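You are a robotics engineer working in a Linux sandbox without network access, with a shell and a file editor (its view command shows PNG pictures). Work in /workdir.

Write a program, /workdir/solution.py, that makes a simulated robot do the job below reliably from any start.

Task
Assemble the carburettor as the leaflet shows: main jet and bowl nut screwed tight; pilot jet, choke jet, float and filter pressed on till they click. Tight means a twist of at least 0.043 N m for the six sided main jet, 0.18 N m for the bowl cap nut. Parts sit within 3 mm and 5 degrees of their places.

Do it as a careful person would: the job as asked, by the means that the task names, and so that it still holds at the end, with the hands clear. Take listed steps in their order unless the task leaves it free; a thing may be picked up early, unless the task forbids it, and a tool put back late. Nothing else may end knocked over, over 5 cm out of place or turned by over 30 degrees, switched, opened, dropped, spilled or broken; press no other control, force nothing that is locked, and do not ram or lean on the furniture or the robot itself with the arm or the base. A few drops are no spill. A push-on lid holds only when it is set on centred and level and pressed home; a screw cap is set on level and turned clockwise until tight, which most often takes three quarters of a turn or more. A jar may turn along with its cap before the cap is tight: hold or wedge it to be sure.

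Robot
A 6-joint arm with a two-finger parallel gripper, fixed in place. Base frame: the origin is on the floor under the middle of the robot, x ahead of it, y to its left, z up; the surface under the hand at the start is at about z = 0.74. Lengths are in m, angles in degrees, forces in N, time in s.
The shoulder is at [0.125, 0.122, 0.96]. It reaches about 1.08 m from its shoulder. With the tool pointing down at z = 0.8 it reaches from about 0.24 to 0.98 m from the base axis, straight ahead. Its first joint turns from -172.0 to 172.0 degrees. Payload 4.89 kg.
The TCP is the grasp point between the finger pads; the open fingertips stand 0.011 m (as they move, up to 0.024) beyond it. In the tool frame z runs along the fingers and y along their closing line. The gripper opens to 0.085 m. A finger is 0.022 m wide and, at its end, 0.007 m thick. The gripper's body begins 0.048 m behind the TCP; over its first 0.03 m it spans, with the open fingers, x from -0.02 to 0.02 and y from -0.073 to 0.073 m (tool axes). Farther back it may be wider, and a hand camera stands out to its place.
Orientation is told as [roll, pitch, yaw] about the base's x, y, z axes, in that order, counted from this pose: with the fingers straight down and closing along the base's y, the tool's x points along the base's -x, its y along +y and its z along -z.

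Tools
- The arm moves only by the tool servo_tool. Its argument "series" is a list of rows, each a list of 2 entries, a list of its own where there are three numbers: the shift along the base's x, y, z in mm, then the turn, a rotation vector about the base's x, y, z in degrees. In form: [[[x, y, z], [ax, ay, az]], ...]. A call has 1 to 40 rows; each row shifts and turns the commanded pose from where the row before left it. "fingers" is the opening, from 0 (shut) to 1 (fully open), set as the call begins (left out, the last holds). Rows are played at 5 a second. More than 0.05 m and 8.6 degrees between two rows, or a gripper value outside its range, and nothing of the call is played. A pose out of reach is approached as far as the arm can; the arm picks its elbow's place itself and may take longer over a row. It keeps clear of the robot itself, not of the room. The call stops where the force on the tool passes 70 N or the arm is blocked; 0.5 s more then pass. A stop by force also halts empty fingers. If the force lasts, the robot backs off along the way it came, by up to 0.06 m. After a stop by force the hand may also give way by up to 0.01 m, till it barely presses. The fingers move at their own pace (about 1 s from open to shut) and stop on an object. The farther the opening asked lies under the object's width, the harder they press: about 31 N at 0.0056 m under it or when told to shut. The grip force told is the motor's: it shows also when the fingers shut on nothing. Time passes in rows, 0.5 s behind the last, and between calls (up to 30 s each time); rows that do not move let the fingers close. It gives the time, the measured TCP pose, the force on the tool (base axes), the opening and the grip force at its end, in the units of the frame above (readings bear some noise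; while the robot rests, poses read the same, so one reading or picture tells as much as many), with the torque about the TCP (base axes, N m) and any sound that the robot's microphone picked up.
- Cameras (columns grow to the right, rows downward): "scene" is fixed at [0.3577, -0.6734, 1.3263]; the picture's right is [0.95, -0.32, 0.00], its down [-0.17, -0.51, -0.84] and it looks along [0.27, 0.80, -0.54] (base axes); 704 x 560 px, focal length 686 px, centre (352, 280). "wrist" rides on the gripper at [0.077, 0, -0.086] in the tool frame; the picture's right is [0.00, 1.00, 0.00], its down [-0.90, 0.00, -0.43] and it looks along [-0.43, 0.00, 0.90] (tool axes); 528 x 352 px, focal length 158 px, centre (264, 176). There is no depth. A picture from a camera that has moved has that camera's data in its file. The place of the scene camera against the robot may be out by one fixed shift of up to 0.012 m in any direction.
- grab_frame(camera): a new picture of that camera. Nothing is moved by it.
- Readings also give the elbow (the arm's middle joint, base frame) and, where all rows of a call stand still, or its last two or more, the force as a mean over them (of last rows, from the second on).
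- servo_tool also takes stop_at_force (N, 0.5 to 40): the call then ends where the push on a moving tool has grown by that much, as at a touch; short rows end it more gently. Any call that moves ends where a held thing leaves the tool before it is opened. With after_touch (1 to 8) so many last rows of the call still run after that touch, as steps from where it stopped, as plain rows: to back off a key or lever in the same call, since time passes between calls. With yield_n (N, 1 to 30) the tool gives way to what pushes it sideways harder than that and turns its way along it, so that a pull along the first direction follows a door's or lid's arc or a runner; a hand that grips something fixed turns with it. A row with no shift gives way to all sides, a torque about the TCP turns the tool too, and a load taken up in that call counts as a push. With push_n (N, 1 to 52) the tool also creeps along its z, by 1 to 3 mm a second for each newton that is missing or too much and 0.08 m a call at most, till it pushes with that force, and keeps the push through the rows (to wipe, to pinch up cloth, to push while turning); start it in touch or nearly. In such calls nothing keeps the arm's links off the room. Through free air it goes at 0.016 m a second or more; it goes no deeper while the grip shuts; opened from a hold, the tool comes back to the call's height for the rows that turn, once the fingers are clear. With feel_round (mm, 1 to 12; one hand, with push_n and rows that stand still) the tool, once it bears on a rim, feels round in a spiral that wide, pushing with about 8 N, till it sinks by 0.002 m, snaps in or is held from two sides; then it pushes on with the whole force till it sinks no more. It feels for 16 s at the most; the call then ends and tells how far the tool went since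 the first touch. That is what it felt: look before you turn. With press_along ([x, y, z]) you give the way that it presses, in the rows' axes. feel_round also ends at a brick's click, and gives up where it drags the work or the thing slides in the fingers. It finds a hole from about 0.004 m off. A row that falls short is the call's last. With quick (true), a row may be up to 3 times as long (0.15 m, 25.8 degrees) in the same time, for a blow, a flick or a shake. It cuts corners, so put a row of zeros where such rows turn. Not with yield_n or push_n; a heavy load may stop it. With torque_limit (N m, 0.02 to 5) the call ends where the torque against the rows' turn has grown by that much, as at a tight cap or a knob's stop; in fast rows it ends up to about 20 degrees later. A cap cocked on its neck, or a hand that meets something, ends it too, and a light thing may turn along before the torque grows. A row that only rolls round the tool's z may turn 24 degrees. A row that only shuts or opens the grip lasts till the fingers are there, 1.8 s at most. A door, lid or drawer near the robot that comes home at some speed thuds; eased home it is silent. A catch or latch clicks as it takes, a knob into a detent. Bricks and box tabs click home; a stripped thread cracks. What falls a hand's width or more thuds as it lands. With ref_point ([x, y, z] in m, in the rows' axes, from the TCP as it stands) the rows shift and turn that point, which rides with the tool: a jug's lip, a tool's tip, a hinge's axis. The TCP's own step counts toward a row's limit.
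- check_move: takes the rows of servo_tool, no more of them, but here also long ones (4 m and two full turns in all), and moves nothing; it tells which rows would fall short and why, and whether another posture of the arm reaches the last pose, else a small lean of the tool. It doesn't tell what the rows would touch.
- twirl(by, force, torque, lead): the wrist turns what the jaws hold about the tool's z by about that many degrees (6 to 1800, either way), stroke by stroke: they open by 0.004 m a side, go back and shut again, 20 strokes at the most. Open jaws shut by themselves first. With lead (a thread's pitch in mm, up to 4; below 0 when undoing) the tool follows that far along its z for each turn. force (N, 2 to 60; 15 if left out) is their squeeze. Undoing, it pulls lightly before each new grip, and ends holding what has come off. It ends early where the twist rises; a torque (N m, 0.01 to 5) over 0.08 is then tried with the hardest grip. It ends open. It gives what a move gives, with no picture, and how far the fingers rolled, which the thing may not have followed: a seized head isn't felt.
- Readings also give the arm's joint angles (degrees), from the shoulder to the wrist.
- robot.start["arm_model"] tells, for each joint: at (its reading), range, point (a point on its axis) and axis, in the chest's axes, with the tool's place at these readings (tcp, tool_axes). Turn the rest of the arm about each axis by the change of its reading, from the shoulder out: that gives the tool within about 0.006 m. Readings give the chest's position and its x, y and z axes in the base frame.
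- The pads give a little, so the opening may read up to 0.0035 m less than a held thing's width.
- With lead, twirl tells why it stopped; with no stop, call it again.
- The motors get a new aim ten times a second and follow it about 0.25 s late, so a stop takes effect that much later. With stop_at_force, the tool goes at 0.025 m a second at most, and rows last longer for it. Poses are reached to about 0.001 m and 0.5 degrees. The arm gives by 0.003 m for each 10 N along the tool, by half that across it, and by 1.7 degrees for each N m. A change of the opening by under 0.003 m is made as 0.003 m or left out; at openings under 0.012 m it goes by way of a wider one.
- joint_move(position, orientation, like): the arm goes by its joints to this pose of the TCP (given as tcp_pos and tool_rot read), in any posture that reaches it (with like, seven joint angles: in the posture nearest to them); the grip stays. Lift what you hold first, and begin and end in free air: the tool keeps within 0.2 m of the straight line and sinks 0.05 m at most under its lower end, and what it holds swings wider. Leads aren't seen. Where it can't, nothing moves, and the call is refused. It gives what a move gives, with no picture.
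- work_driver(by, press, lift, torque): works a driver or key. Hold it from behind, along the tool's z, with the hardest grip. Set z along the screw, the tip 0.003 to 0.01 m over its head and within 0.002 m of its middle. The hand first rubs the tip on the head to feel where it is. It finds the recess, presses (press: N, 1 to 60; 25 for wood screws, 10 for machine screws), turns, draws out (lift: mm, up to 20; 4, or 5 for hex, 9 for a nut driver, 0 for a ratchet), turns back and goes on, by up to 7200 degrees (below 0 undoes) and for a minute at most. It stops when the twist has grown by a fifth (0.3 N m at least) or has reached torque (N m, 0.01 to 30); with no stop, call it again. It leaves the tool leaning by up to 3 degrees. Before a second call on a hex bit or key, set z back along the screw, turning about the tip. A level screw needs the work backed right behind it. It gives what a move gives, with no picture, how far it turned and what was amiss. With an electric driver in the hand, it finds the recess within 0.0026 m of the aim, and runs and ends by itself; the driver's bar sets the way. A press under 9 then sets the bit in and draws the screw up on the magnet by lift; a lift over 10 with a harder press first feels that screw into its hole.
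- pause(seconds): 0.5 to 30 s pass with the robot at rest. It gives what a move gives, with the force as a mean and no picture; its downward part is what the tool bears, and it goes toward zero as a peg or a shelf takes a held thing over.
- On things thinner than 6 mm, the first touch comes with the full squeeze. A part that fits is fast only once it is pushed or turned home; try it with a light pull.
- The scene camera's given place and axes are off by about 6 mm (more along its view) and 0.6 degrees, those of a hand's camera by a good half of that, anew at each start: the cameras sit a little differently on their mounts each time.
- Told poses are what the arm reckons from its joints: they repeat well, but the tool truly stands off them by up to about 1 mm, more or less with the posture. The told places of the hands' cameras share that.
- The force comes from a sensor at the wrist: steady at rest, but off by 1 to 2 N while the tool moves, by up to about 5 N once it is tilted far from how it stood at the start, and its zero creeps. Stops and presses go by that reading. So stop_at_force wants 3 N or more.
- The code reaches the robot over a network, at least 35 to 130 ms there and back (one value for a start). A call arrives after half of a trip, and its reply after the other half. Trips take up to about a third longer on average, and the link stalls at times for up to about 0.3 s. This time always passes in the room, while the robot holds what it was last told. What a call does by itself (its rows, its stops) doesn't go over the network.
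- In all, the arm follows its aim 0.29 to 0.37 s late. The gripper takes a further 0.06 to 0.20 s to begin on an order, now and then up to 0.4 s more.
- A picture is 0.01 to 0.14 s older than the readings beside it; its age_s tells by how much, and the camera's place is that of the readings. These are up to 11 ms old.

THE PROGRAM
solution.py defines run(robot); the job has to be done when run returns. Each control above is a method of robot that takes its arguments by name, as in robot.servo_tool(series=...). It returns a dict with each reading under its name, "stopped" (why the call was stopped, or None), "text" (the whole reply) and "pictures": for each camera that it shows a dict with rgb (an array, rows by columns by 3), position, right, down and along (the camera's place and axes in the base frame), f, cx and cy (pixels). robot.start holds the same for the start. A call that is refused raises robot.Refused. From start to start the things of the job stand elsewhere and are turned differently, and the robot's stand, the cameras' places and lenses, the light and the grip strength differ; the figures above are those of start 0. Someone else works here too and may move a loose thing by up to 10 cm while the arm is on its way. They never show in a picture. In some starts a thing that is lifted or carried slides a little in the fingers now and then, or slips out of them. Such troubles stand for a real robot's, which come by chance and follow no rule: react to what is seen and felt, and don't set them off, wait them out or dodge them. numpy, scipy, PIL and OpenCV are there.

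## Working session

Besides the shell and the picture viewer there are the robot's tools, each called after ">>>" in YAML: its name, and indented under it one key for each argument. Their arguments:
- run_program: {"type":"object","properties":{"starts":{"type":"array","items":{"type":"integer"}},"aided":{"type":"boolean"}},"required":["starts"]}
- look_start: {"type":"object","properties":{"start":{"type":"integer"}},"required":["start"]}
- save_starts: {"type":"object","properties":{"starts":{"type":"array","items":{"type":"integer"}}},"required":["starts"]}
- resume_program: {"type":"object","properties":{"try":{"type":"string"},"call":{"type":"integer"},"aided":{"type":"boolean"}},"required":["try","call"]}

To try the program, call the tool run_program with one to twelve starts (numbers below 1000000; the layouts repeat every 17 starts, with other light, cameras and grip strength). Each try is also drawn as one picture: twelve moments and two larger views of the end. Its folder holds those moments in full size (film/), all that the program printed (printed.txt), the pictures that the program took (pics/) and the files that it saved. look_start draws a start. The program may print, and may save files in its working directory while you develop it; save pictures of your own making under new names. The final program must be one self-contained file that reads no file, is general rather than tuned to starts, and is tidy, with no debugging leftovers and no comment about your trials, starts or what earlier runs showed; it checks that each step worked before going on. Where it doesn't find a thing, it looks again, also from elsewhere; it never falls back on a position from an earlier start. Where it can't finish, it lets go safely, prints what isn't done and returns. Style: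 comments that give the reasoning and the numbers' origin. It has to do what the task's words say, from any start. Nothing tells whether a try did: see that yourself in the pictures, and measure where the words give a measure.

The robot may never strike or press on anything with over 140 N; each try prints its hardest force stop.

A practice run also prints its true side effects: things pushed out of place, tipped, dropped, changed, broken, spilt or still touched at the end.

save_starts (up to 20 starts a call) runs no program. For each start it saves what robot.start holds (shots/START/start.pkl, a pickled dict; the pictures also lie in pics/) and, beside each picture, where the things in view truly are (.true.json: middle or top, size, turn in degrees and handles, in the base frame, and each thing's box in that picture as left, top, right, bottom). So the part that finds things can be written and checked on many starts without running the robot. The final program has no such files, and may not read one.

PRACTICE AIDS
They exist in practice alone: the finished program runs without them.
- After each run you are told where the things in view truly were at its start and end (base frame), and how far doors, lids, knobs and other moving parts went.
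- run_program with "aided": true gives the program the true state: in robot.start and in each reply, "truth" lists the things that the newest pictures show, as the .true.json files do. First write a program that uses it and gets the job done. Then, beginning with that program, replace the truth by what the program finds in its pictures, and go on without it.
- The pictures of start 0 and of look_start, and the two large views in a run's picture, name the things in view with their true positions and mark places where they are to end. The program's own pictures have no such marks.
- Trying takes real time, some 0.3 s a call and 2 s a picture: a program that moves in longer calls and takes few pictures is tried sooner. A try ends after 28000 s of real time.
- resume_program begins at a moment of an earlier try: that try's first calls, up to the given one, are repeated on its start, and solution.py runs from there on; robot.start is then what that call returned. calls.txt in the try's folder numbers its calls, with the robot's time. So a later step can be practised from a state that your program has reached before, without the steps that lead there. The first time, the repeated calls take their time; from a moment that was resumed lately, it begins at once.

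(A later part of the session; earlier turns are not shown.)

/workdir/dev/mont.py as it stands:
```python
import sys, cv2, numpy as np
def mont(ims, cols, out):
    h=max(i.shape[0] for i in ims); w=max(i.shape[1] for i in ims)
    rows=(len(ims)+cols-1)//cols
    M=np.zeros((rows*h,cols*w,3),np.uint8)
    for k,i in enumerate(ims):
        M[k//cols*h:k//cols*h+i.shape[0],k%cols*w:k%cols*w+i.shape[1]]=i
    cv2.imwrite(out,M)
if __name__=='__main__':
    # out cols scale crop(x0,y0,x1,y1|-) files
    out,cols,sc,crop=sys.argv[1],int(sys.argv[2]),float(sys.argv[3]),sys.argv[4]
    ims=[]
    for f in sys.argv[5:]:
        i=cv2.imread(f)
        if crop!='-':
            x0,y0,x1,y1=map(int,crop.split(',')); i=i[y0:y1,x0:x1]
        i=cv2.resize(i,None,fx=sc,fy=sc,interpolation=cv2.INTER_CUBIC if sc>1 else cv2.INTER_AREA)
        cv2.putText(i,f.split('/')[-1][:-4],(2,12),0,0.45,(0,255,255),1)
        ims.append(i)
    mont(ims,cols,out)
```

View /workdir/v/a.png

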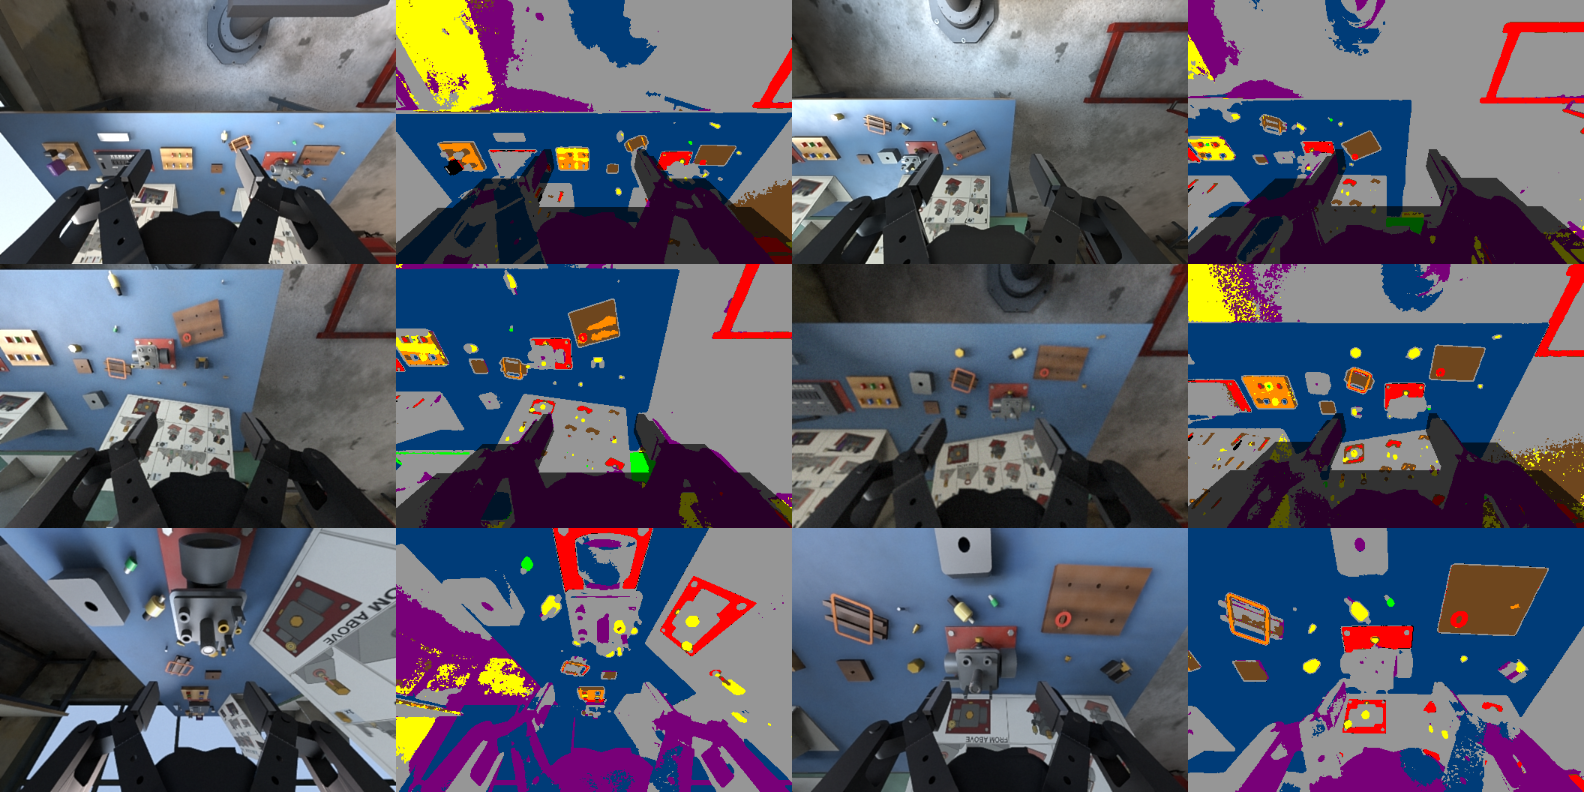

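```bash
cd /workdir && ls && ls src && cat build.sh && wc -l src/* && cat src/a_geom.py
```

```text
build.sh
dev
pics
runs
shots
solution.py
src
start0
v
a_geom.py
b_models.py
c_arm.py
d_world.py
e_vision.py
#!/bin/bash
# build.sh [extra files]: concatenates the modules into solution.py
cd /workdir; cat "$@" > solution.py; python3 -c "import ast;ast.parse(open('solution.py').read())"
  177 src/a_geom.py
   79 src/b_models.py
  111 src/c_arm.py
   71 src/d_world.py
  287 src/e_vision.py
  725 total
import cv2
import numpy as np
from scipy import ndimage
from scipy.spatial import ConvexHull
from scipy.spatial.transform import Rotation

# ---------------------------------------------------------------------------
# Poses: 4 x 4 matrices, lengths in mm, angles in degrees.
# ---------------------------------------------------------------------------

def shift(x=0.0, y=0.0, z=0.0):
    T = np.eye(4)
    T[:3, 3] = x, y, z
    return T


def turn(x=0.0, y=0.0, z=0.0):
    """Rotation by the rotation vector (x, y, z)."""
    T = np.eye(4)
    T[:3, :3] = Rotation.from_rotvec([x, y, z], degrees=True).as_matrix()
    return T


def twist(v):
    """Pose from six numbers: a shift and a rotation vector."""
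    return shift(*v[:3]) @ turn(*v[3:6])


def rotvec(T):
    return Rotation.from_matrix(T[:3, :3]).as_rotvec(degrees=True)


def inv(T):
    out = np.eye(4)
    out[:3, :3] = T[:3, :3].T
    out[:3, 3] = -T[:3, :3].T @ T[:3, 3]
    return out


def apply(T, points):
    return np.asarray(points, float) @ T[:3, :3].T + T[:3, 3]


def heading(v):
    return np.degrees(np.arctan2(v[1], v[0]))


def wrap(angle, period=360.0):
    return (angle + period / 2) % period - period / 2


def norm(v):
    return np.linalg.norm(v, axis=-1)


# ---------------------------------------------------------------------------
# Shapes: every thing is a union of convex solids, each with a colour.
# ---------------------------------------------------------------------------

def box(x0, x1, y0, y1, z0, z1):
    return np.array([(x, y, z) for x in (x0, x1) for y in (y0, y1) for z in (z0, z1)], float)


def lathe(profile, x=0.0, y=0.0, sides=24):
    """Corners of an upright round (or six-sided) solid; profile is [(radius, z), ...]."""
    a = np.arange(sides) * 2 * np.pi / sides
    return np.vstack([np.c_[x + r * np.cos(a), y + r * np.sin(a), np.full(sides, z)]
                      for r, z in profile])


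def rod(r, z0, z1, x=0.0, y=0.0, sides=24):
    return lathe([(r, z0), (r, z1)], x, y, sides)


def outline(hx, hy, r, steps=5):
    """Corners of a rectangle with half sides hx, hy and corner radius r."""
    a = np.linspace(0, np.pi / 2, steps)
    quarter = np.c_[hx - r + r * np.cos(a), hy - r + r * np.sin(a)]
    return np.vstack([quarter, quarter[::-1] * (-1, 1), -quarter, quarter[::-1] * (1, -1)])


def slab(corners, z0, z1):
    return np.vstack([np.c_[corners, np.full(len(corners), z)] for z in (z0, z1)])


def ring(outer, inner, z0, z1):
    """A flat ring between two outlines, cut into convex pieces."""
    return [slab(np.array([outer[i - 1], outer[i], inner[i], inner[i - 1]]), z0, z1)
            for i in range(len(outer))]


class Shape:
    """Solids [(colour, corners), ...] with sample points along their edges."""

    def __init__(self, solids, spacing=1.0):
        self.solids, self.spacing = solids, spacing
        self.corners = np.vstack([c for _, c in solids])
        self.middle = (self.corners.min(0) + self.corners.max(0)) / 2
        self.radius = norm(self.corners - self.middle).max()
        stops = np.cumsum([len(c) for _, c in solids])
        self.spans = [slice(stop - len(c), stop) for stop, (_, c) in zip(stops, solids)]
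        self.centres = np.array([c.mean(0) for _, c in solids])
        planes, ends, normals, owner, base = [], [], [], [], 0
        for k, (_, corners) in enumerate(solids):
            hull = ConvexHull(corners)
            planes.append(np.unique(hull.equations.round(5), axis=0))
            for i, (simplex, neighbours) in enumerate(zip(hull.simplices, hull.neighbors)):
                for m, j in enumerate(neighbours):
                    n1, n2 = hull.equations[i, :3], hull.equations[j, :3]
                    if j > i and n1 @ n2 < 0.9999:
                        ends.append(base + np.delete(simplex, m))
                        normals.append((n1, n2))
                        owner.append(k)
            base += len(corners)
        self.first_plane = np.cumsum([0] + [len(p) for p in planes[:-1]])
        self.planes = np.vstack(planes)
        ends = np.array(ends)
        length = norm(self.corners[ends[:, 1]] - self.corners[ends[:, 0]])
        count = np.maximum(np.round(length / spacing), 1).astype(int)
        edge = np.repeat(np.arange(len(ends)), count)
        part = np.concatenate([(np.arange(n) + 0.5) / n for n in count])
        a, b = self.corners[ends[edge, 0]], self.corners[ends[edge, 1]]
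        points = a + part[:, None] * (b - a)
        n1, n2 = np.array(normals)[edge].transpose(1, 0, 2)
        # A seam where two solids meet flush shows no edge.
        sharp = (n1 * n2).sum(1) < 0.8
        covered = (self.contains(points + 0.03 * n1 - 0.03 * n2)
                   | self.contains(points + 0.03 * n2 - 0.03 * n1))
        real = ~(sharp & covered & ~self.contains(points + 0.03 * (n1 + n2)))
        self.points, self.n1, self.n2, self.sharp = points[real], n1[real], n2[real], sharp[real]
        self.tangents = ((b - a) / length[edge, None])[real]
        self.owner = np.array(owner)[edge][real]  # DEV
        self.ends, self.part = ends[edge][real], part[real]  # DEV

    def back_to_front(self, eye):
        return np.argsort(self.centres @ (eye - self.middle))

    def distances(self, points):
        """Signed distance of the points to each solid (too small beside its corners)."""
        return np.maximum.reduceat(points @ self.planes[:, :3].T + self.planes[:, 3],
                                   self.first_plane, axis=1)

    def contains(self, points):
        return self.distances(points).min(1) < 0

    def skin(self, spacing):
        """Points spread over the outer faces."""
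        points = []
        for _, corners in self.solids:
            for a, b, c in corners[ConvexHull(corners).simplices]:
                n = int(max(norm(np.array([b - a, c - a, c - b]))) / spacing) + 1
                u, v = np.mgrid[:n + 1, :n + 1].reshape(2, -1, 1) / n
                points.append((a + u * (b - a) + v * (c - a))[(u + v)[:, 0] < 1.001])
        points = np.vstack(points)
        points = points[np.unique((points / spacing).round(), axis=0, return_index=True)[1]]
        return np.vstack([self.corners, points[self.distances(points).min(1) > -0.2]])

    def hides(self, points, eye):
        """Which points are hidden from the eye by one of the solids."""
        rays = eye - points
        rays /= norm(rays)[:, None]
        # The ray starts 0.4 mm out, and the solids are shrunk by 0.03 mm, so that
        # an edge isn't hidden by its own faces.
        height = (points + 0.4 * rays) @ self.planes[:, :3].T + self.planes[:, 3] + 0.03
        slope = rays @ self.planes[:, :3].T
        cross = -height / np.where(np.abs(slope) < 1e-9, 1e-9, slope)
        entering = slope <= -1e-9
        enter = np.maximum.reduceat(np.where(entering, cross, 0.0), self.first_plane, axis=1)
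        leave = np.minimum.reduceat(np.where(entering, 1e9, cross), self.first_plane, axis=1)
        return (np.maximum(enter, 0) < leave).any(1)

    def seen_edges(self, eye):
        """Indices of the edge samples that show from the eye (in the shape's frame)."""
        rays = eye - self.points
        front1, front2 = (rays * self.n1).sum(1) > 0, (rays * self.n2).sum(1) > 0
        index = np.flatnonzero((front1 != front2) | (front1 & self.sharp))
        return index[~self.hides(self.points[index], eye)]
```

```bash
cd /workdir && cat src/b_models.py src/c_arm.py src/d_world.py
```

```text
# ---------------------------------------------------------------------------
# The things. Sizes are measured from camera pictures, to about 0.2 mm.
# A part's z runs along its axis as assembled, from its lower end up.
# ---------------------------------------------------------------------------

def along_y(corners, z):
    return apply(shift(z=z) @ turn(x=-90), corners)


def along_x(corners, y, z):
    return apply(shift(y=y, z=z) @ turn(y=90), corners)


def body_solids():
    """Origin on the table under the tower; x points to the forks and the leaflet."""
    solids = [('red', box(-49.7, 49.7, -64.8, 64.8, 0, 6)),
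              ('grey', rod(15.5, 6, 60)),
              ('grey', slab(outline(33.1, 29.1, 6), 75, 80)),
              ('grey', slab(outline(29.6, 25.6, 3.1), 80, 84)),
              ('grey', box(-22, 22, -20, 20, 60, 75)),
              ('grey', box(19.2, 33.2, -57.5, -20, 68, 73)),
              ('brass', rod(2.55, 73, 85.5, 26.1, -50.5)),
              ('grey', along_y(rod(24.1, 33, 54.3, sides=40), 51.8)),
              ('grey', along_y(lathe([(17.4, 27), (24.1, 33)], sides=40), 51.8)),
              ('grey', along_y(rod(17.4, -51.6, 33, sides=40), 51.8)),
              ('brass', along_x(rod(5, -39, -35, sides=6), 0, 51.8)),
              ('black', along_x(rod(3, -35, -26), 0, 51.8)),
              ('grey', along_x(rod(4.7, -26, -10), 0, 51.8))]
    solids += [('steel', rod(5.5, 6, 10, x, y, 6)) for x in (-39.2, 39.2) for y in (-54.1, 54.1)]
    # Choke socket, pilot socket, tower and needle seat, each with its dark bore.
    for colour, x, y, r, bore, top in (('grey', -21, -13, 6, 3.4, 93), ('grey', -21, 13, 5.25, 2.55, 92.7),
                                       ('grey', 0, 0, 7, 4.8, 118), ('brass', 16, 0, 5, 2.85, 92)):
        solids += [(colour, rod(r, 84, top, x, y)), ('black', rod(bore, top - 1, top + 0.1, x, y))]
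    for y in (-17, 17):
        solids += [('grey', box(x0, x1, y - 1.9, y + 1.9, z0, z1)) for x0, x1, z0, z1 in
                   ((20.5, 28.5, 84, 98.9), (20.5, 22.65, 98.9, 104.4), (26.35, 28.5, 98.9, 104.4))]
    return solids


def float_solids():
    """Two black lobes, joined by a brass plate to the steel hinge pin."""
    solids = []
    for side in (-1, 1):
        middle = (side * 15.85, -5.35)
        solids.append(('black', np.vstack([slab(outline(6.45, 15.15, 2, 3) + middle, 1.2, 17.4),
                                           slab(outline(5.25, 13.95, 1, 3) + middle, 0, 18.6)])))
    return solids + [('steel', along_x(rod(1.5, -20, 20, sides=16), 17.6, 12.2)),
                     ('brass', box(-12.3, 12.3, 4.7, 17.6, 11.7, 12.7))]


def circle(r):
    return rod(r, 0, 1)[:24, :2]


SHAPES = {name: Shape(solids, spacing) for name, spacing, solids in (
    ('body', 1.5, body_solids()),
    ('choke jet', 0.8, [('steel', lathe([(2.1, 0), (2.6, 0.5), (2.6, 8.2)])), ('green', rod(4.9, 8.2, 19))]),
    ('pilot jet', 0.8, [('brass', lathe([(1.35, 0), (1.85, 0.5), (1.85, 8)])), ('brass', rod(3.9, 8, 19))]),
    ('needle', 0.8, [('steel', lathe([(1, 0), (2.5, 2.5), (2.5, 15.1), (2.1, 15.5)]))]),
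    ('tube', 0.8, [('brass', rod(3.4, 0, 26)), ('brass', rod(5.5, 26, 32)), ('black', rod(2.6, 31, 32.1))]),
    ('main jet', 0.8, [('brass', lathe([(2.1, 0), (2.5, 0.4), (2.5, 4.7)])),
                       ('brass', apply(turn(z=30), rod(5.15, 4.7, 12.6, sides=6)))]),
    ('float', 1.0, float_solids()),
    ('gasket', 1.5, [('orange', c) for c in ring(outline(30.1, 34, 7), outline(26.1, 30, 3), 0, 1.5)]),
    ('bowl', 1.5, [('grey', slab(outline(29.1, 33.2, 6.2), 0, 31)), ('black', rod(7.2, 30, 31.1))]),
    ('washer', 1.0, [('red', c) for c in ring(circle(12.1), circle(7.35), 0, 2)]),
    ('nut', 1.0, [('brass', lathe([(12.7, 0), (12.7, 21.1), (11.3, 23)], sides=6))]),
    ('filter', 1.0, [('black', rod(6.3, 0, 15.2)), ('white', rod(3, 42, 52)),
                     ('cream', lathe([(9, 15.2), (11, 17.2), (11, 40), (9, 42)]))]),
    ('jet block', 4.0, [('wood', box(-70, 70, -50, 50, 0, 10)), ('wood', box(43, 47, 9, 41, 10, 17))]),
    ('ribbed board', 3.0, [('wood', box(-45, 45, -20, 20, 0, 6)), ('wood', box(-45, 45, -15, -9, 6, 14)),
                           ('wood', box(-45, 45, 9, 15, 6, 14))]),
    ('peg block', 3.0, [('wood', box(-25, 25, -25, 25, 0, 10)), ('wood', rod(2.5, 10, 17))]),
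    ('fuse block', 4.0, [('pine', box(-65, 65, -55, 55, 0, 16)), ('any', box(-50, 50, -40, 40, 16, 28))]),
    ('leaflet', 8.0, [('white', np.array([(x, y, z) for x, z in ((0, 0), (193, 0), (193, 265))
                                          for y in (-210, 210)], float))]),
)}


# ---------------------------------------------------------------------------
# The arm.
# ---------------------------------------------------------------------------

DOWN = np.diag([-1.0, 1.0, -1.0, 1.0])   # tool axes at roll, pitch, yaw = 0
FULL_OPENING = 85.0
ROW_SHIFT, ROW_TURN, ROWS = 45.0, 8.2, 40  # just under servo_tool's limits
STILL = [[0.0, 0.0, 0.0], [0.0, 0.0, 0.0]]


class Trouble(Exception):
    """A step didn't work out; the message says what was seen or felt."""


def fingertip(opening):
    """How far the fingertips stand beyond the TCP: they swing on 57 mm links."""
    return np.sqrt(57.15 ** 2 - (opening / 2 - 6.3) ** 2) - 32.8


def lean_and_yaw(T):
    """Splits an orientation into a yaw about the vertical and a lean away from it."""
    axis = np.cross((0, 0, -1), T[:3, 2])
    lean = axis / max(norm(axis), 1e-9) * np.degrees(np.arctan2(norm(axis), -T[2, 2]))
    return lean, heading((turn(*-lean) @ T @ DOWN)[:3, 0])


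class Arm:
    """Moves the tool by poses. `aim` is the commanded pose, `pose` the measured one."""

    def __init__(self, robot):
        self.robot = robot
        self.opening = FULL_OPENING
        self.read(robot.start)
        self.aim = self.pose
        model = robot.start['arm_model']
        chest = np.array(robot.start['chest position']) * 1000
        point, axis = chest + np.array(model['point']) * 1000, np.array(model['axis'])

        def across(a, b):
            return norm(np.cross(point[a] - point[b], axis[1]))

        self.base = point[0]
        self.upper_arm, self.forearm = across(1, 3), across(3, 4)
        self.side_offset = (point[6] - point[0]) @ axis[1]
        self.wrist_link = (point[5] - point[6]) @ axis[5]
        self.hand_length = (chest + np.array(model['tcp']) * 1000 - point[5]) @ axis[6]

    def read(self, reply):
        self.pose = shift(*np.array(reply['tcp_pos']) * 1000)
        self.pose[:3, :3] = (Rotation.from_euler('xyz', reply['tool_rot'], degrees=True).as_matrix()
                             @ DOWN[:3, :3])
        self.width = reply['gripper_width'] * 1000
        self.force = np.array(reply['contact_force'])
        self.reply = reply
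        return reply

    def posture(self, T):
        """First joint, last joint, stretch (0 to 1) and the wrist's centres for a tool pose."""
        wrist = T[:3, 3] - self.hand_length * T[:3, 2]
        out = wrist - self.base
        swing = heading(out) - np.degrees(np.arcsin(min(self.side_offset / norm(out[:2]), 1)))
        side = turn(z=swing)[:3, 1]
        link = np.cross(side, T[:3, 2])
        link /= norm(link)
        roll = np.degrees(np.arctan2(np.cross(link, T[:3, 0]) @ T[:3, 2], link @ T[:3, 0]))
        knee = wrist + self.wrist_link * link
        forearm_end = knee - self.side_offset * side
        stretch = norm(forearm_end - self.base) / (self.upper_arm + self.forearm)
        return swing, roll, stretch, np.array([wrist, knee, forearm_end])

    def between(self, A, B, step=ROW_SHIFT):
        """Poses on the straight way from A to B, yawing round the way that the last joint allows."""
        (lean_a, yaw_a), (lean_b, yaw_b) = lean_and_yaw(A), lean_and_yaw(B)
        change = np.subtract(self.posture(B)[:2], self.posture(A)[:2])
        by_joints = change[0] - change[1]
        yaw = by_joints + wrap(yaw_b - yaw_a - by_joints)
        way, lean = B[:3, 3] - A[:3, 3], lean_b - lean_a
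        n = int(max(norm(way) / step, (abs(yaw) + norm(lean)) / ROW_TURN)) + 1
        return [shift(*A[:3, 3] + s * way) @ turn(*lean_a + s * lean) @ turn(z=yaw_a + s * yaw) @ DOWN
                for s in np.arange(1, n + 1) / n]

    def rows(self, poses):
        return [[(B[:3, 3] - A[:3, 3]).tolist(), rotvec(B @ inv(A)).tolist()]
                for A, B in zip([self.aim] + poses, poses)]

    def servo(self, rows, **options):
        return self.read(self.robot.servo_tool(series=rows, fingers=self.opening / FULL_OPENING, **options))

    def move(self, *stops, step=ROW_SHIFT, rest=1, **options):
        """Goes through the stops in straight lines. Returns why it was stopped, or None."""
        poses = []
        for A, B in zip((self.aim,) + stops, stops):
            poses += self.between(A, B, step)
        poses += [poses[-1]] * rest
        for i in range(0, len(poses), ROWS):
            part = poses[i:i + ROWS]
            stopped = self.servo(self.rows(part), **options)['stopped']
            off = part[-1][:3, 3] - self.pose[:3, 3], rotvec(part[-1] @ inv(self.pose))
            if not stopped and max(norm(off[0]), norm(off[1])) > 3 + 0.3 * norm(self.force):
                stopped = 'the arm fell short'
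                print('SHORT', np.round(off, 1), self.reply['text'][:300])
            self.aim = self.pose if stopped else part[-1]
            if stopped:
                return stopped
        return None

    def grip(self, opening):
        self.opening = opening
        return self.servo([STILL])


# ---------------------------------------------------------------------------
# Room for the hand.
# ---------------------------------------------------------------------------

def hand_boxes(opening):
    """Boxes round the hand in the tool frame: (x0, x1, y0, y1, z0, z1, wanted gap)."""
    tip, face = fingertip(opening), opening / 2
    finger = [(-11, 11, face, face + 7, tip - 38, tip, 0.0),             # pad
              (-7.5, 7.5, face, face + 13.5, tip - 40, tip - 6, 0.0),    # its backing
              (-14, 14, face, face + 32, tip - 66, tip - 39, 1.0),       # knuckle
              (-20, 20, 0, max(face + 32, 62), -100, tip - 62, 2.0)]     # links
    return np.array(finger + [(x0, x1, -y1, -y0, z0, z1, gap) for x0, x1, y0, y1, z0, z1, gap in finger]
                    + [(-40, 40, -40, 40, -200, -75, 3.0),               # gripper body and flange
                       (-56, -35, -18, 18, -122, -84, 3.0),              # its plug
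                       (35, 75, -10, 10, -132, -100, 3.0),               # camera stalk
                       (70, 88, -14, 14, -118, -84, 3.0),                # camera
                       (65, 99, -14, 14, -108, -88, 3.0)], float)


WRIST_RADIUS = 85.0   # holds each wrist joint's housing, with a gap

# Spacing of the points that stand for a thing, and the gap to keep from it.
# The leaflet stands loose and is placed least exactly.
OBSTACLES = {'leaflet': (9.0, 12.0), 'fuse block': (6.0, 5.0), 'jet block': (4.0, 1.0),
             'ribbed board': (3.0, 1.0), 'peg block': (3.0, 1.0), 'bowl': (3.0, 0.5), 'body': (2.5, 0.0)}
SKINS = {name: shape.skin(OBSTACLES.get(name, (2.0,))[0]) for name, shape in SHAPES.items()}


class World:
    """Where the things are believed to be, and how much room that leaves."""

    def __init__(self, arm):
        self.arm = arm
        self.table = None
        self.poses = {}

    def obstacles(self, without=()):
        """A function that tells the room (mm, 15 at most) round the hand at a pose and opening."""
        names = [name for name in self.poses if name not in without]
        clouds = [apply(self.poses[name], SKINS[name]) for name in names]
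        gaps = np.concatenate([np.full(len(c), OBSTACLES.get(name, (0, 0.5))[1])
                               for name, c in zip(names, clouds)])
        cloud = np.vstack(clouds)

        def room(T, opening, load=None, table=True):
            _, roll, stretch, joints = self.arm.posture(T)
            if abs(roll) > 172 or stretch > 0.97 or norm(joints[:, :2] - self.arm.base[:2]).min() < 200:
                return -99.0
            boxes = hand_boxes(opening)
            if load is not None:
                boxes = np.vstack([boxes, np.r_[np.c_[load.min(0), load.max(0)].ravel(), 0]])
            middle, half = (boxes[:, 1:6:2] + boxes[:, 0:6:2]) / 2, (boxes[:, 1:6:2] - boxes[:, 0:6:2]) / 2
            least = 15.0
            if table:
                least = min(least, (apply(T, middle)[:, 2] - half @ np.abs(T[2, :3]) - boxes[:, 6]).min() - self.table)
            least = min(least, joints[:, 2].min() - WRIST_RADIUS - self.table)
            for joint in joints:
                tall = cloud[:, 2] > joint[2] - WRIST_RADIUS - 30
                if tall.any():
                    least = min(least, (norm(cloud[tall] - joint) - gaps[tall]).min() - WRIST_RADIUS)
            local = (cloud - T[:3, 3]) @ T[:3, :3]
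            near = ((local > (middle - half).min(0) - 27) & (local < (middle + half).max(0) + 27)).all(1)
            if near.any():
                out = np.abs(local[near, None] - middle) - half
                distance = norm(np.maximum(out, 0)) + np.minimum(out.max(2), 0)
                least = min(least, (distance - boxes[:, 6] - gaps[near, None]).min())
            return least

        return room
```

```bash
cd /workdir && cat src/e_vision.py lib.py x0.py
```

```text
# ---------------------------------------------------------------------------
# Pictures.
# ---------------------------------------------------------------------------

def ramp(x, a, b):
    return np.clip((x - a) / (b - a), 0, 1)


def colour_maps(rgb):
    """For each colour name, how much each pixel looks like it (0 to 1).

    Hues are taken as ratios, so that shadows don't count. Grey, black and white are
    told from the blue bench by its own colour nearby, which lamps wash out in places.
    """
    r, g, b = cv2.GaussianBlur(rgb.astype(np.float32), (0, 0), 0.6).transpose(2, 0, 1)
    total = r + g + b + 20
    warm, green = (r - b) / total, (g - (r + b) / 2) / total
    bench = (ramp(warm, -0.055, -0.085) * ramp(np.abs(green), 0.05, 0.035) * ramp(total, 80, 140))

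    def on_bench(values):
        sums = np.dstack([values * bench, bench])
        small = cv2.resize(sums, None, fx=0.25, fy=0.25, interpolation=cv2.INTER_AREA)
        small = cv2.GaussianBlur(small, (0, 0), 2.5) + 0.02 * small.mean((0, 1)) + 1e-6
        return cv2.resize(small[..., 0] / small[..., 1], rgb.shape[1::-1])

    other = ramp(warm / np.minimum(on_bench(warm), -0.07), 0.75, 0.45)
    light = total / on_bench(total)
    hue = np.degrees(np.arctan2(green + 0.003, warm + 0.04))
    plain = ramp(np.hypot(warm + 0.02, 1.5 * green), 0.11, 0.07)
    yellow = ramp(warm, -0.01, 0.06) * ramp(hue, 2, 7) * ramp(hue, 65, 45)
    brown = ramp(warm, 0.0, 0.06) * ramp(hue, -17, -12) * ramp(hue, 7, 2)
    glare = ramp(np.minimum(r, b), 215, 245)
    return {'bench': 1 - other,
            'red': ramp(warm, 0.02, 0.1) * ramp(hue, -11, -16),
            'orange': ramp(warm, 0.03, 0.13) * ramp(hue, -20, -14) * ramp(hue, 8, 3) * ramp(light, 0.7, 1.0),
            'wood': brown * ramp(light, 1.4, 1.1),
            'pine': ramp(warm, 0.05, 0.12) * ramp(hue, -6, -1) * ramp(light, 0.8, 1.1),
            'brass': np.maximum(yellow, 0.7 * glare),
            'cream': np.maximum(yellow * ramp(light, 0.5, 0.9), glare),
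            'green': ramp(green, 0.03, 0.08) * ramp(hue, 45, 65),
            'grey': other * plain * ramp(light, 0.25, 0.45),
            'steel': np.maximum(other * plain, ramp(light, 1.2, 1.5) * plain),
            'white': other * plain * ramp(light, 0.8, 1.1),
            'black': np.maximum(other * plain * ramp(light, 1.0, 0.7), ramp(light, 0.45, 0.3)),
            'any': other}


def fill(canvas, pixels, value):
    hull = cv2.convexHull(np.round(np.clip(pixels, -1e4, 1e4) * 16).astype(np.int32))
    cv2.fillConvexPoly(canvas, hull, value, shift=4)


class Camera:
    """What is learnt of a camera: how it truly sits against its told place."""

    def __init__(self):
        self.correction = np.eye(4)


class View:
    """One picture. `hand` is (tool pose, opening) for the wrist camera, whose view the fingers cut."""

    def __init__(self, picture, camera, hand=None):
        self.camera, self.hand = camera, hand
        self.told = shift(*np.array(picture['position']) * 1000)
        axes = np.column_stack([picture['right'], picture['down'], picture['along']])
        self.told[:3, :3] = Rotation.from_matrix(axes).as_matrix()
        self.f, self.centre = picture['f'], np.array([picture['cx'], picture['cy']]) - 0.5
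        self.rgb = np.asarray(picture['rgb'])
        self.size = np.array(self.rgb.shape[1::-1])
        self.colours = {name: (m * 255).astype(np.uint8) for name, m in colour_maps(self.rgb).items()}
        self.open = np.ones(self.rgb.shape[:2], np.uint8)
        if hand:
            tool, opening = hand
            for limits in hand_boxes(opening)[:8]:
                corners = apply(inv(self.pose) @ tool, box(*limits[:6]))
                corners[:, 2] = np.maximum(corners[:, 2], 5)
                fill(self.open, self.pixels(corners), 0)

    @property
    def pose(self):
        return self.told @ self.camera.correction

    @property
    def eye(self):
        return self.pose[:3, 3]

    def pixels(self, local):
        return self.centre + self.f * local[..., :2] / local[..., 2:]

    def on_plane(self, pixels, z):
        """The points at height z that show at these pixels."""
        rays = np.c_[(pixels - self.centre) / self.f, np.ones(len(pixels))] @ self.pose[:3, :3].T
        return self.eye + rays * (z - self.eye[2]) / np.minimum(rays[:, 2:], -1e-3)

    def lookup(self, image, points):
        """The image's values where the points show; 0 outside the picture and behind the fingers."""
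        local = apply(inv(self.pose), points)
        uv = self.pixels(local).round()
        inside = (local[:, 2] > 20) & (uv >= 0).all(1) & (uv < self.size).all(1)
        u, v = (uv * inside[:, None]).astype(int).T
        return image[v, u] * inside * self.open[v, u]

    def grain(self, point):
        """Millimetres a pixel at this point."""
        ray = point - self.eye
        return (ray @ self.pose[:3, 2]) ** 1.5 / norm(ray) ** 0.5 / self.f

    def sees(self, point):
        return bool(self.lookup(self.open, point[None])[0])


def hidden(points, eye, others):
    """Which points are hidden from the eye by one of the other things, [(shape, pose), ...]."""
    out = np.zeros(len(points), bool)
    middle = points.mean(0)
    reach = norm(points - middle).max()
    for shape, pose in others:
        centre = apply(pose, shape.middle)
        along = np.clip((centre - middle) @ (eye - middle) / norm(eye - middle) ** 2, 0, 1)
        if norm(middle + along * (eye - middle) - centre) < reach + shape.radius:
            out |= shape.hides(apply(inv(pose), points), apply(inv(pose), eye))
    return out


class Patch:
    """The piece of a picture round a thing, redrawn as if the camera looked straight at it."""

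    HALF = 30   # pixels; the thing's radius takes 22 of them

    def __init__(self, view, shape, pose, slide=0.0, others=()):
        self.shape, self.eye = shape, view.eye
        self.middle = apply(pose, shape.middle)
        ahead = (self.middle - self.eye) / norm(self.middle - self.eye)
        right = np.cross(view.pose[:3, 1], ahead)
        right /= norm(right)
        self.axes = np.column_stack([right, np.cross(ahead, right), ahead])
        scale = (shape.radius + 1) / 22
        self.f = norm(self.middle - self.eye) / scale
        self.slide = int(slide / scale)
        half = self.HALF + self.slide
        grid = np.dstack([*np.mgrid[-half:half + 1, -half:half + 1][::-1], np.full((2 * half + 1,) * 2, self.f)])
        rays = grid @ self.axes.T
        local = rays @ view.pose[:3, :3]
        local[..., 2] = np.maximum(local[..., 2], 1e-3)
        uv = view.pixels(local).astype(np.float32)
        self.open = cv2.remap(view.open, uv, None, cv2.INTER_NEAREST).astype(np.float32)
        # Only what stands higher than the thing can hide it.
        top = apply(pose, shape.corners)[:, 2].max()
        taller = [(s, p) for s, p in others if apply(p, s.corners)[:, 2].max() > top + 1]
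        if taller and top < self.eye[2] - 20:
            few = cv2.resize(rays, (24, 24)).reshape(-1, 3)
            points = self.eye + few * (top - self.eye[2]) / np.minimum(few[:, 2:], -0.05 * self.f)
            shown = ~hidden(points, self.eye, taller).reshape(24, 24)
            self.open *= cv2.resize(shown.astype(np.float32), self.open.shape) > 0.8
        self.colours = sorted({colour for colour, _ in shape.solids})
        self.maps = [(cv2.remap(view.colours[c], uv, None, cv2.INTER_LINEAR) / np.float32(255) - 0.5) * self.open
                     for c in self.colours]
        # The rim that has to be of another colour lies just outside the picture's blur.
        blur = view.grain(self.middle) / scale
        self.inner, self.outer = (cv2.getStructuringElement(cv2.MORPH_ELLIPSE, (2 * int(r) + 1,) * 2)
                                  for r in (min(0.7 * blur + 0.5, 4), min(max(2 * blur + 1.5, 3), 7)))

    def match(self, pose):
        """Slides the thing's outline over the patch.

        Returns the best fit (1 = right colours inside and none of them round it), the share
        of the thing that shows, and the pose moved to there.
        """
        labels = np.zeros((2 * self.HALF + 1,) * 2, np.uint8)
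        T = inv(pose)
        eye = apply(T, self.eye)
        local = (apply(pose, self.shape.corners) - self.eye) @ self.axes
        uv = self.HALF + self.f * local[:, :2] / np.maximum(local[:, 2:], 1)
        for k in self.shape.back_to_front(eye):
            fill(labels, uv[self.shape.spans[k]], 1 + self.colours.index(self.shape.solids[k][0]))
        body = (labels > 0).astype(np.uint8)
        outside = 1 - cv2.dilate(body, self.inner)
        score, weights = 0.0, 0.0
        for k, colour_map in enumerate(self.maps):
            inside = (labels == k + 1).astype(np.uint8)
            rim = cv2.dilate(inside, self.outer) * outside
            weight = np.sqrt(inside.sum())
            if weight:
                mask = inside / inside.sum() - rim / rim.sum() if rim.any() else 2 * inside / inside.sum()
                score = score + weight * cv2.matchTemplate(colour_map, mask.astype(np.float32), cv2.TM_CCORR)
                weights += weight
        if not weights:
            return 0.0, 0.0, pose
        v, u = np.unravel_index(score.argmax(), score.shape)
        around = cv2.dilate(body, self.outer)
        shown = (self.open[v:v + len(body), u:u + len(body)] * around).sum() / around.sum()
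        ray = self.axes @ (u - self.slide, v - self.slide, self.f)
        moved = self.eye + ray * (self.middle[2] - self.eye[2]) / min(ray[2], -1e-3) - self.middle
        return score[v, u] / weights / max(shown, 0.5), shown, shift(*moved * (self.slide > 0)) @ pose


def likeness(views, shape, pose, others=()):
    """How well the pictures show the thing at this pose; near and whole views count most."""
    middle = apply(pose, shape.middle)
    total = weights = 0.0
    for view in views:
        if view.lookup(view.open, apply(pose, shape.corners)).any():
            score, shown, _ = Patch(view, shape, pose, others=others).match(pose)
            weight = max(shown - 0.3, 0) / view.grain(middle) ** 2
            total, weights = total + weight * score, weights + weight
    return total / weights if weights > 0 else 0.0


def find_edges(rgb, pixels, normals, reach):
    """For each pixel: how far along its normal the likeliest edge lies, and its contrast."""
    image = cv2.GaussianBlur(rgb.astype(np.float32), (0, 0), 0.5)
    steps = np.arange(-reach - 1, reach + 1.01, 0.5)
    profile = 0
    for sideways in (-0.7, 0, 0.7):
        start = pixels + sideways * normals[:, ::-1] * (1, -1)
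        at = (start[:, None] + steps[:, None] * normals[:, None]).astype(np.float32)
        profile = profile + cv2.remap(image, at, None, cv2.INTER_CUBIC, borderMode=cv2.BORDER_REPLICATE) / 3
    slope = norm(profile[:, 2:] - profile[:, :-2])
    a, b, c = slope[:, :-2], slope[:, 1:-1], slope[:, 2:]
    steps = steps[2:-2]
    merit = (b >= a) * (b > c) * np.sqrt(b) * np.exp(-0.5 * (steps / (0.6 * reach)) ** 2)
    best = np.arange(len(pixels)), merit.argmax(1)
    a, b, c = a[best], b[best], c[best]
    offset = steps[best[1]] + np.clip(0.25 * (a - c) / np.minimum(a - 2 * b + c, -1e-6), -0.5, 0.5)
    return offset, b * (merit[best] > 0)


def edge_errors(view, camera_pose, shape, pose, reach, others):
    """Edge points of the thing, the picture's offsets from them (px), their weights and gradients."""
    eye = camera_pose[:3, 3]
    index = shape.seen_edges(apply(inv(pose), eye))
    points = apply(pose, shape.points[index])
    keep = view.lookup(cv2.erode(view.open, np.ones((5, 5)), borderValue=0), points) > 0
    if keep.any():
        keep[keep] = ~hidden(points[keep], eye, others)
    if keep.sum() < 6:
        return None
    index, points = index[keep], points[keep]
    local = apply(inv(camera_pose), points)
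    uv = view.pixels(local)
    run = view.pixels(local + 0.1 * shape.tangents[index] @ (inv(camera_pose) @ pose)[:3, :3].T) - uv
    normals = run[:, ::-1] * (1, -1) / np.maximum(norm(run), 1e-6)[:, None]
    offset, contrast = find_edges(view.rgb, uv, normals, reach)
    # Samples that crowd into one pixel tell no more than one does.
    weight = ramp(contrast, 4, 20) * np.minimum(norm(run) * 10 * shape.spacing, 1)
    gradient = np.c_[normals, -(normals * local[:, :2]).sum(1) / local[:, 2]] * view.f / local[:, 2:]
    return points, local, offset, weight, gradient


def refine(views, shape, pose, freedom, reaches=(3, 2, 2, 1.5, 1.5), others=(), frame=None, calibrate=False):
    """Moves the thing till its edges lie on those of the pictures (Gauss-Newton).

    `freedom` tells how far it may be off: along and about the axes of `frame` (the base's
    by default), in mm and degrees. Each view may be off by 0.3 mm, as the arm's told poses are.
    With `calibrate`, the place of the views' camera on its mount is fitted too.
    """
    axes = (np.eye(4) if frame is None else frame)[:3, :3]
    spread = np.r_[freedom, np.repeat([4.0, 0.5], 3) if calibrate else np.zeros(6),
                   np.tile(np.repeat([0.3, 0.05], 3), len(views))]
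    stiffness = 1 / np.maximum(spread, 1e-4) ** 2
    moved = np.zeros(len(spread))
    for reach in reaches:
        A, b = np.diag(stiffness), -stiffness * moved
        middle = apply(pose, shape.middle)
        for k, view in enumerate(views):
            own = slice(12 + 6 * k, 18 + 6 * k)
            camera_pose = view.pose @ twist(moved[own])
            found = edge_errors(view, camera_pose, shape, pose, reach, others)
            if found is None:
                continue
            points, local, offset, weight, gradient = found
            push = gradient @ camera_pose[:3, :3].T
            J = np.zeros((len(points), len(spread)))
            J[:, :6] = np.c_[push @ axes, np.radians(np.cross(points - middle, push)) @ axes]
            J[:, 6:12] = J[:, own] = -np.c_[gradient, np.radians(np.cross(local, gradient))]
            weight = weight / (1 + (offset / (0.2 * reach + 0.05)) ** 2) / 0.5 ** 2
            A += J.T @ (J * weight[:, None])
            b += J.T @ (offset * weight)
        step = np.linalg.solve(A, b)
        moved += step
        pose = shift(*middle + axes @ step[:3]) @ turn(*axes @ step[3:6]) @ shift(*-middle) @ pose
        if calibrate:
            views[0].camera.correction = views[0].camera.correction @ twist(step[6:12])
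    return posecat: lib.py: No such file or directory
cat: x0.py: No such file or directory
```

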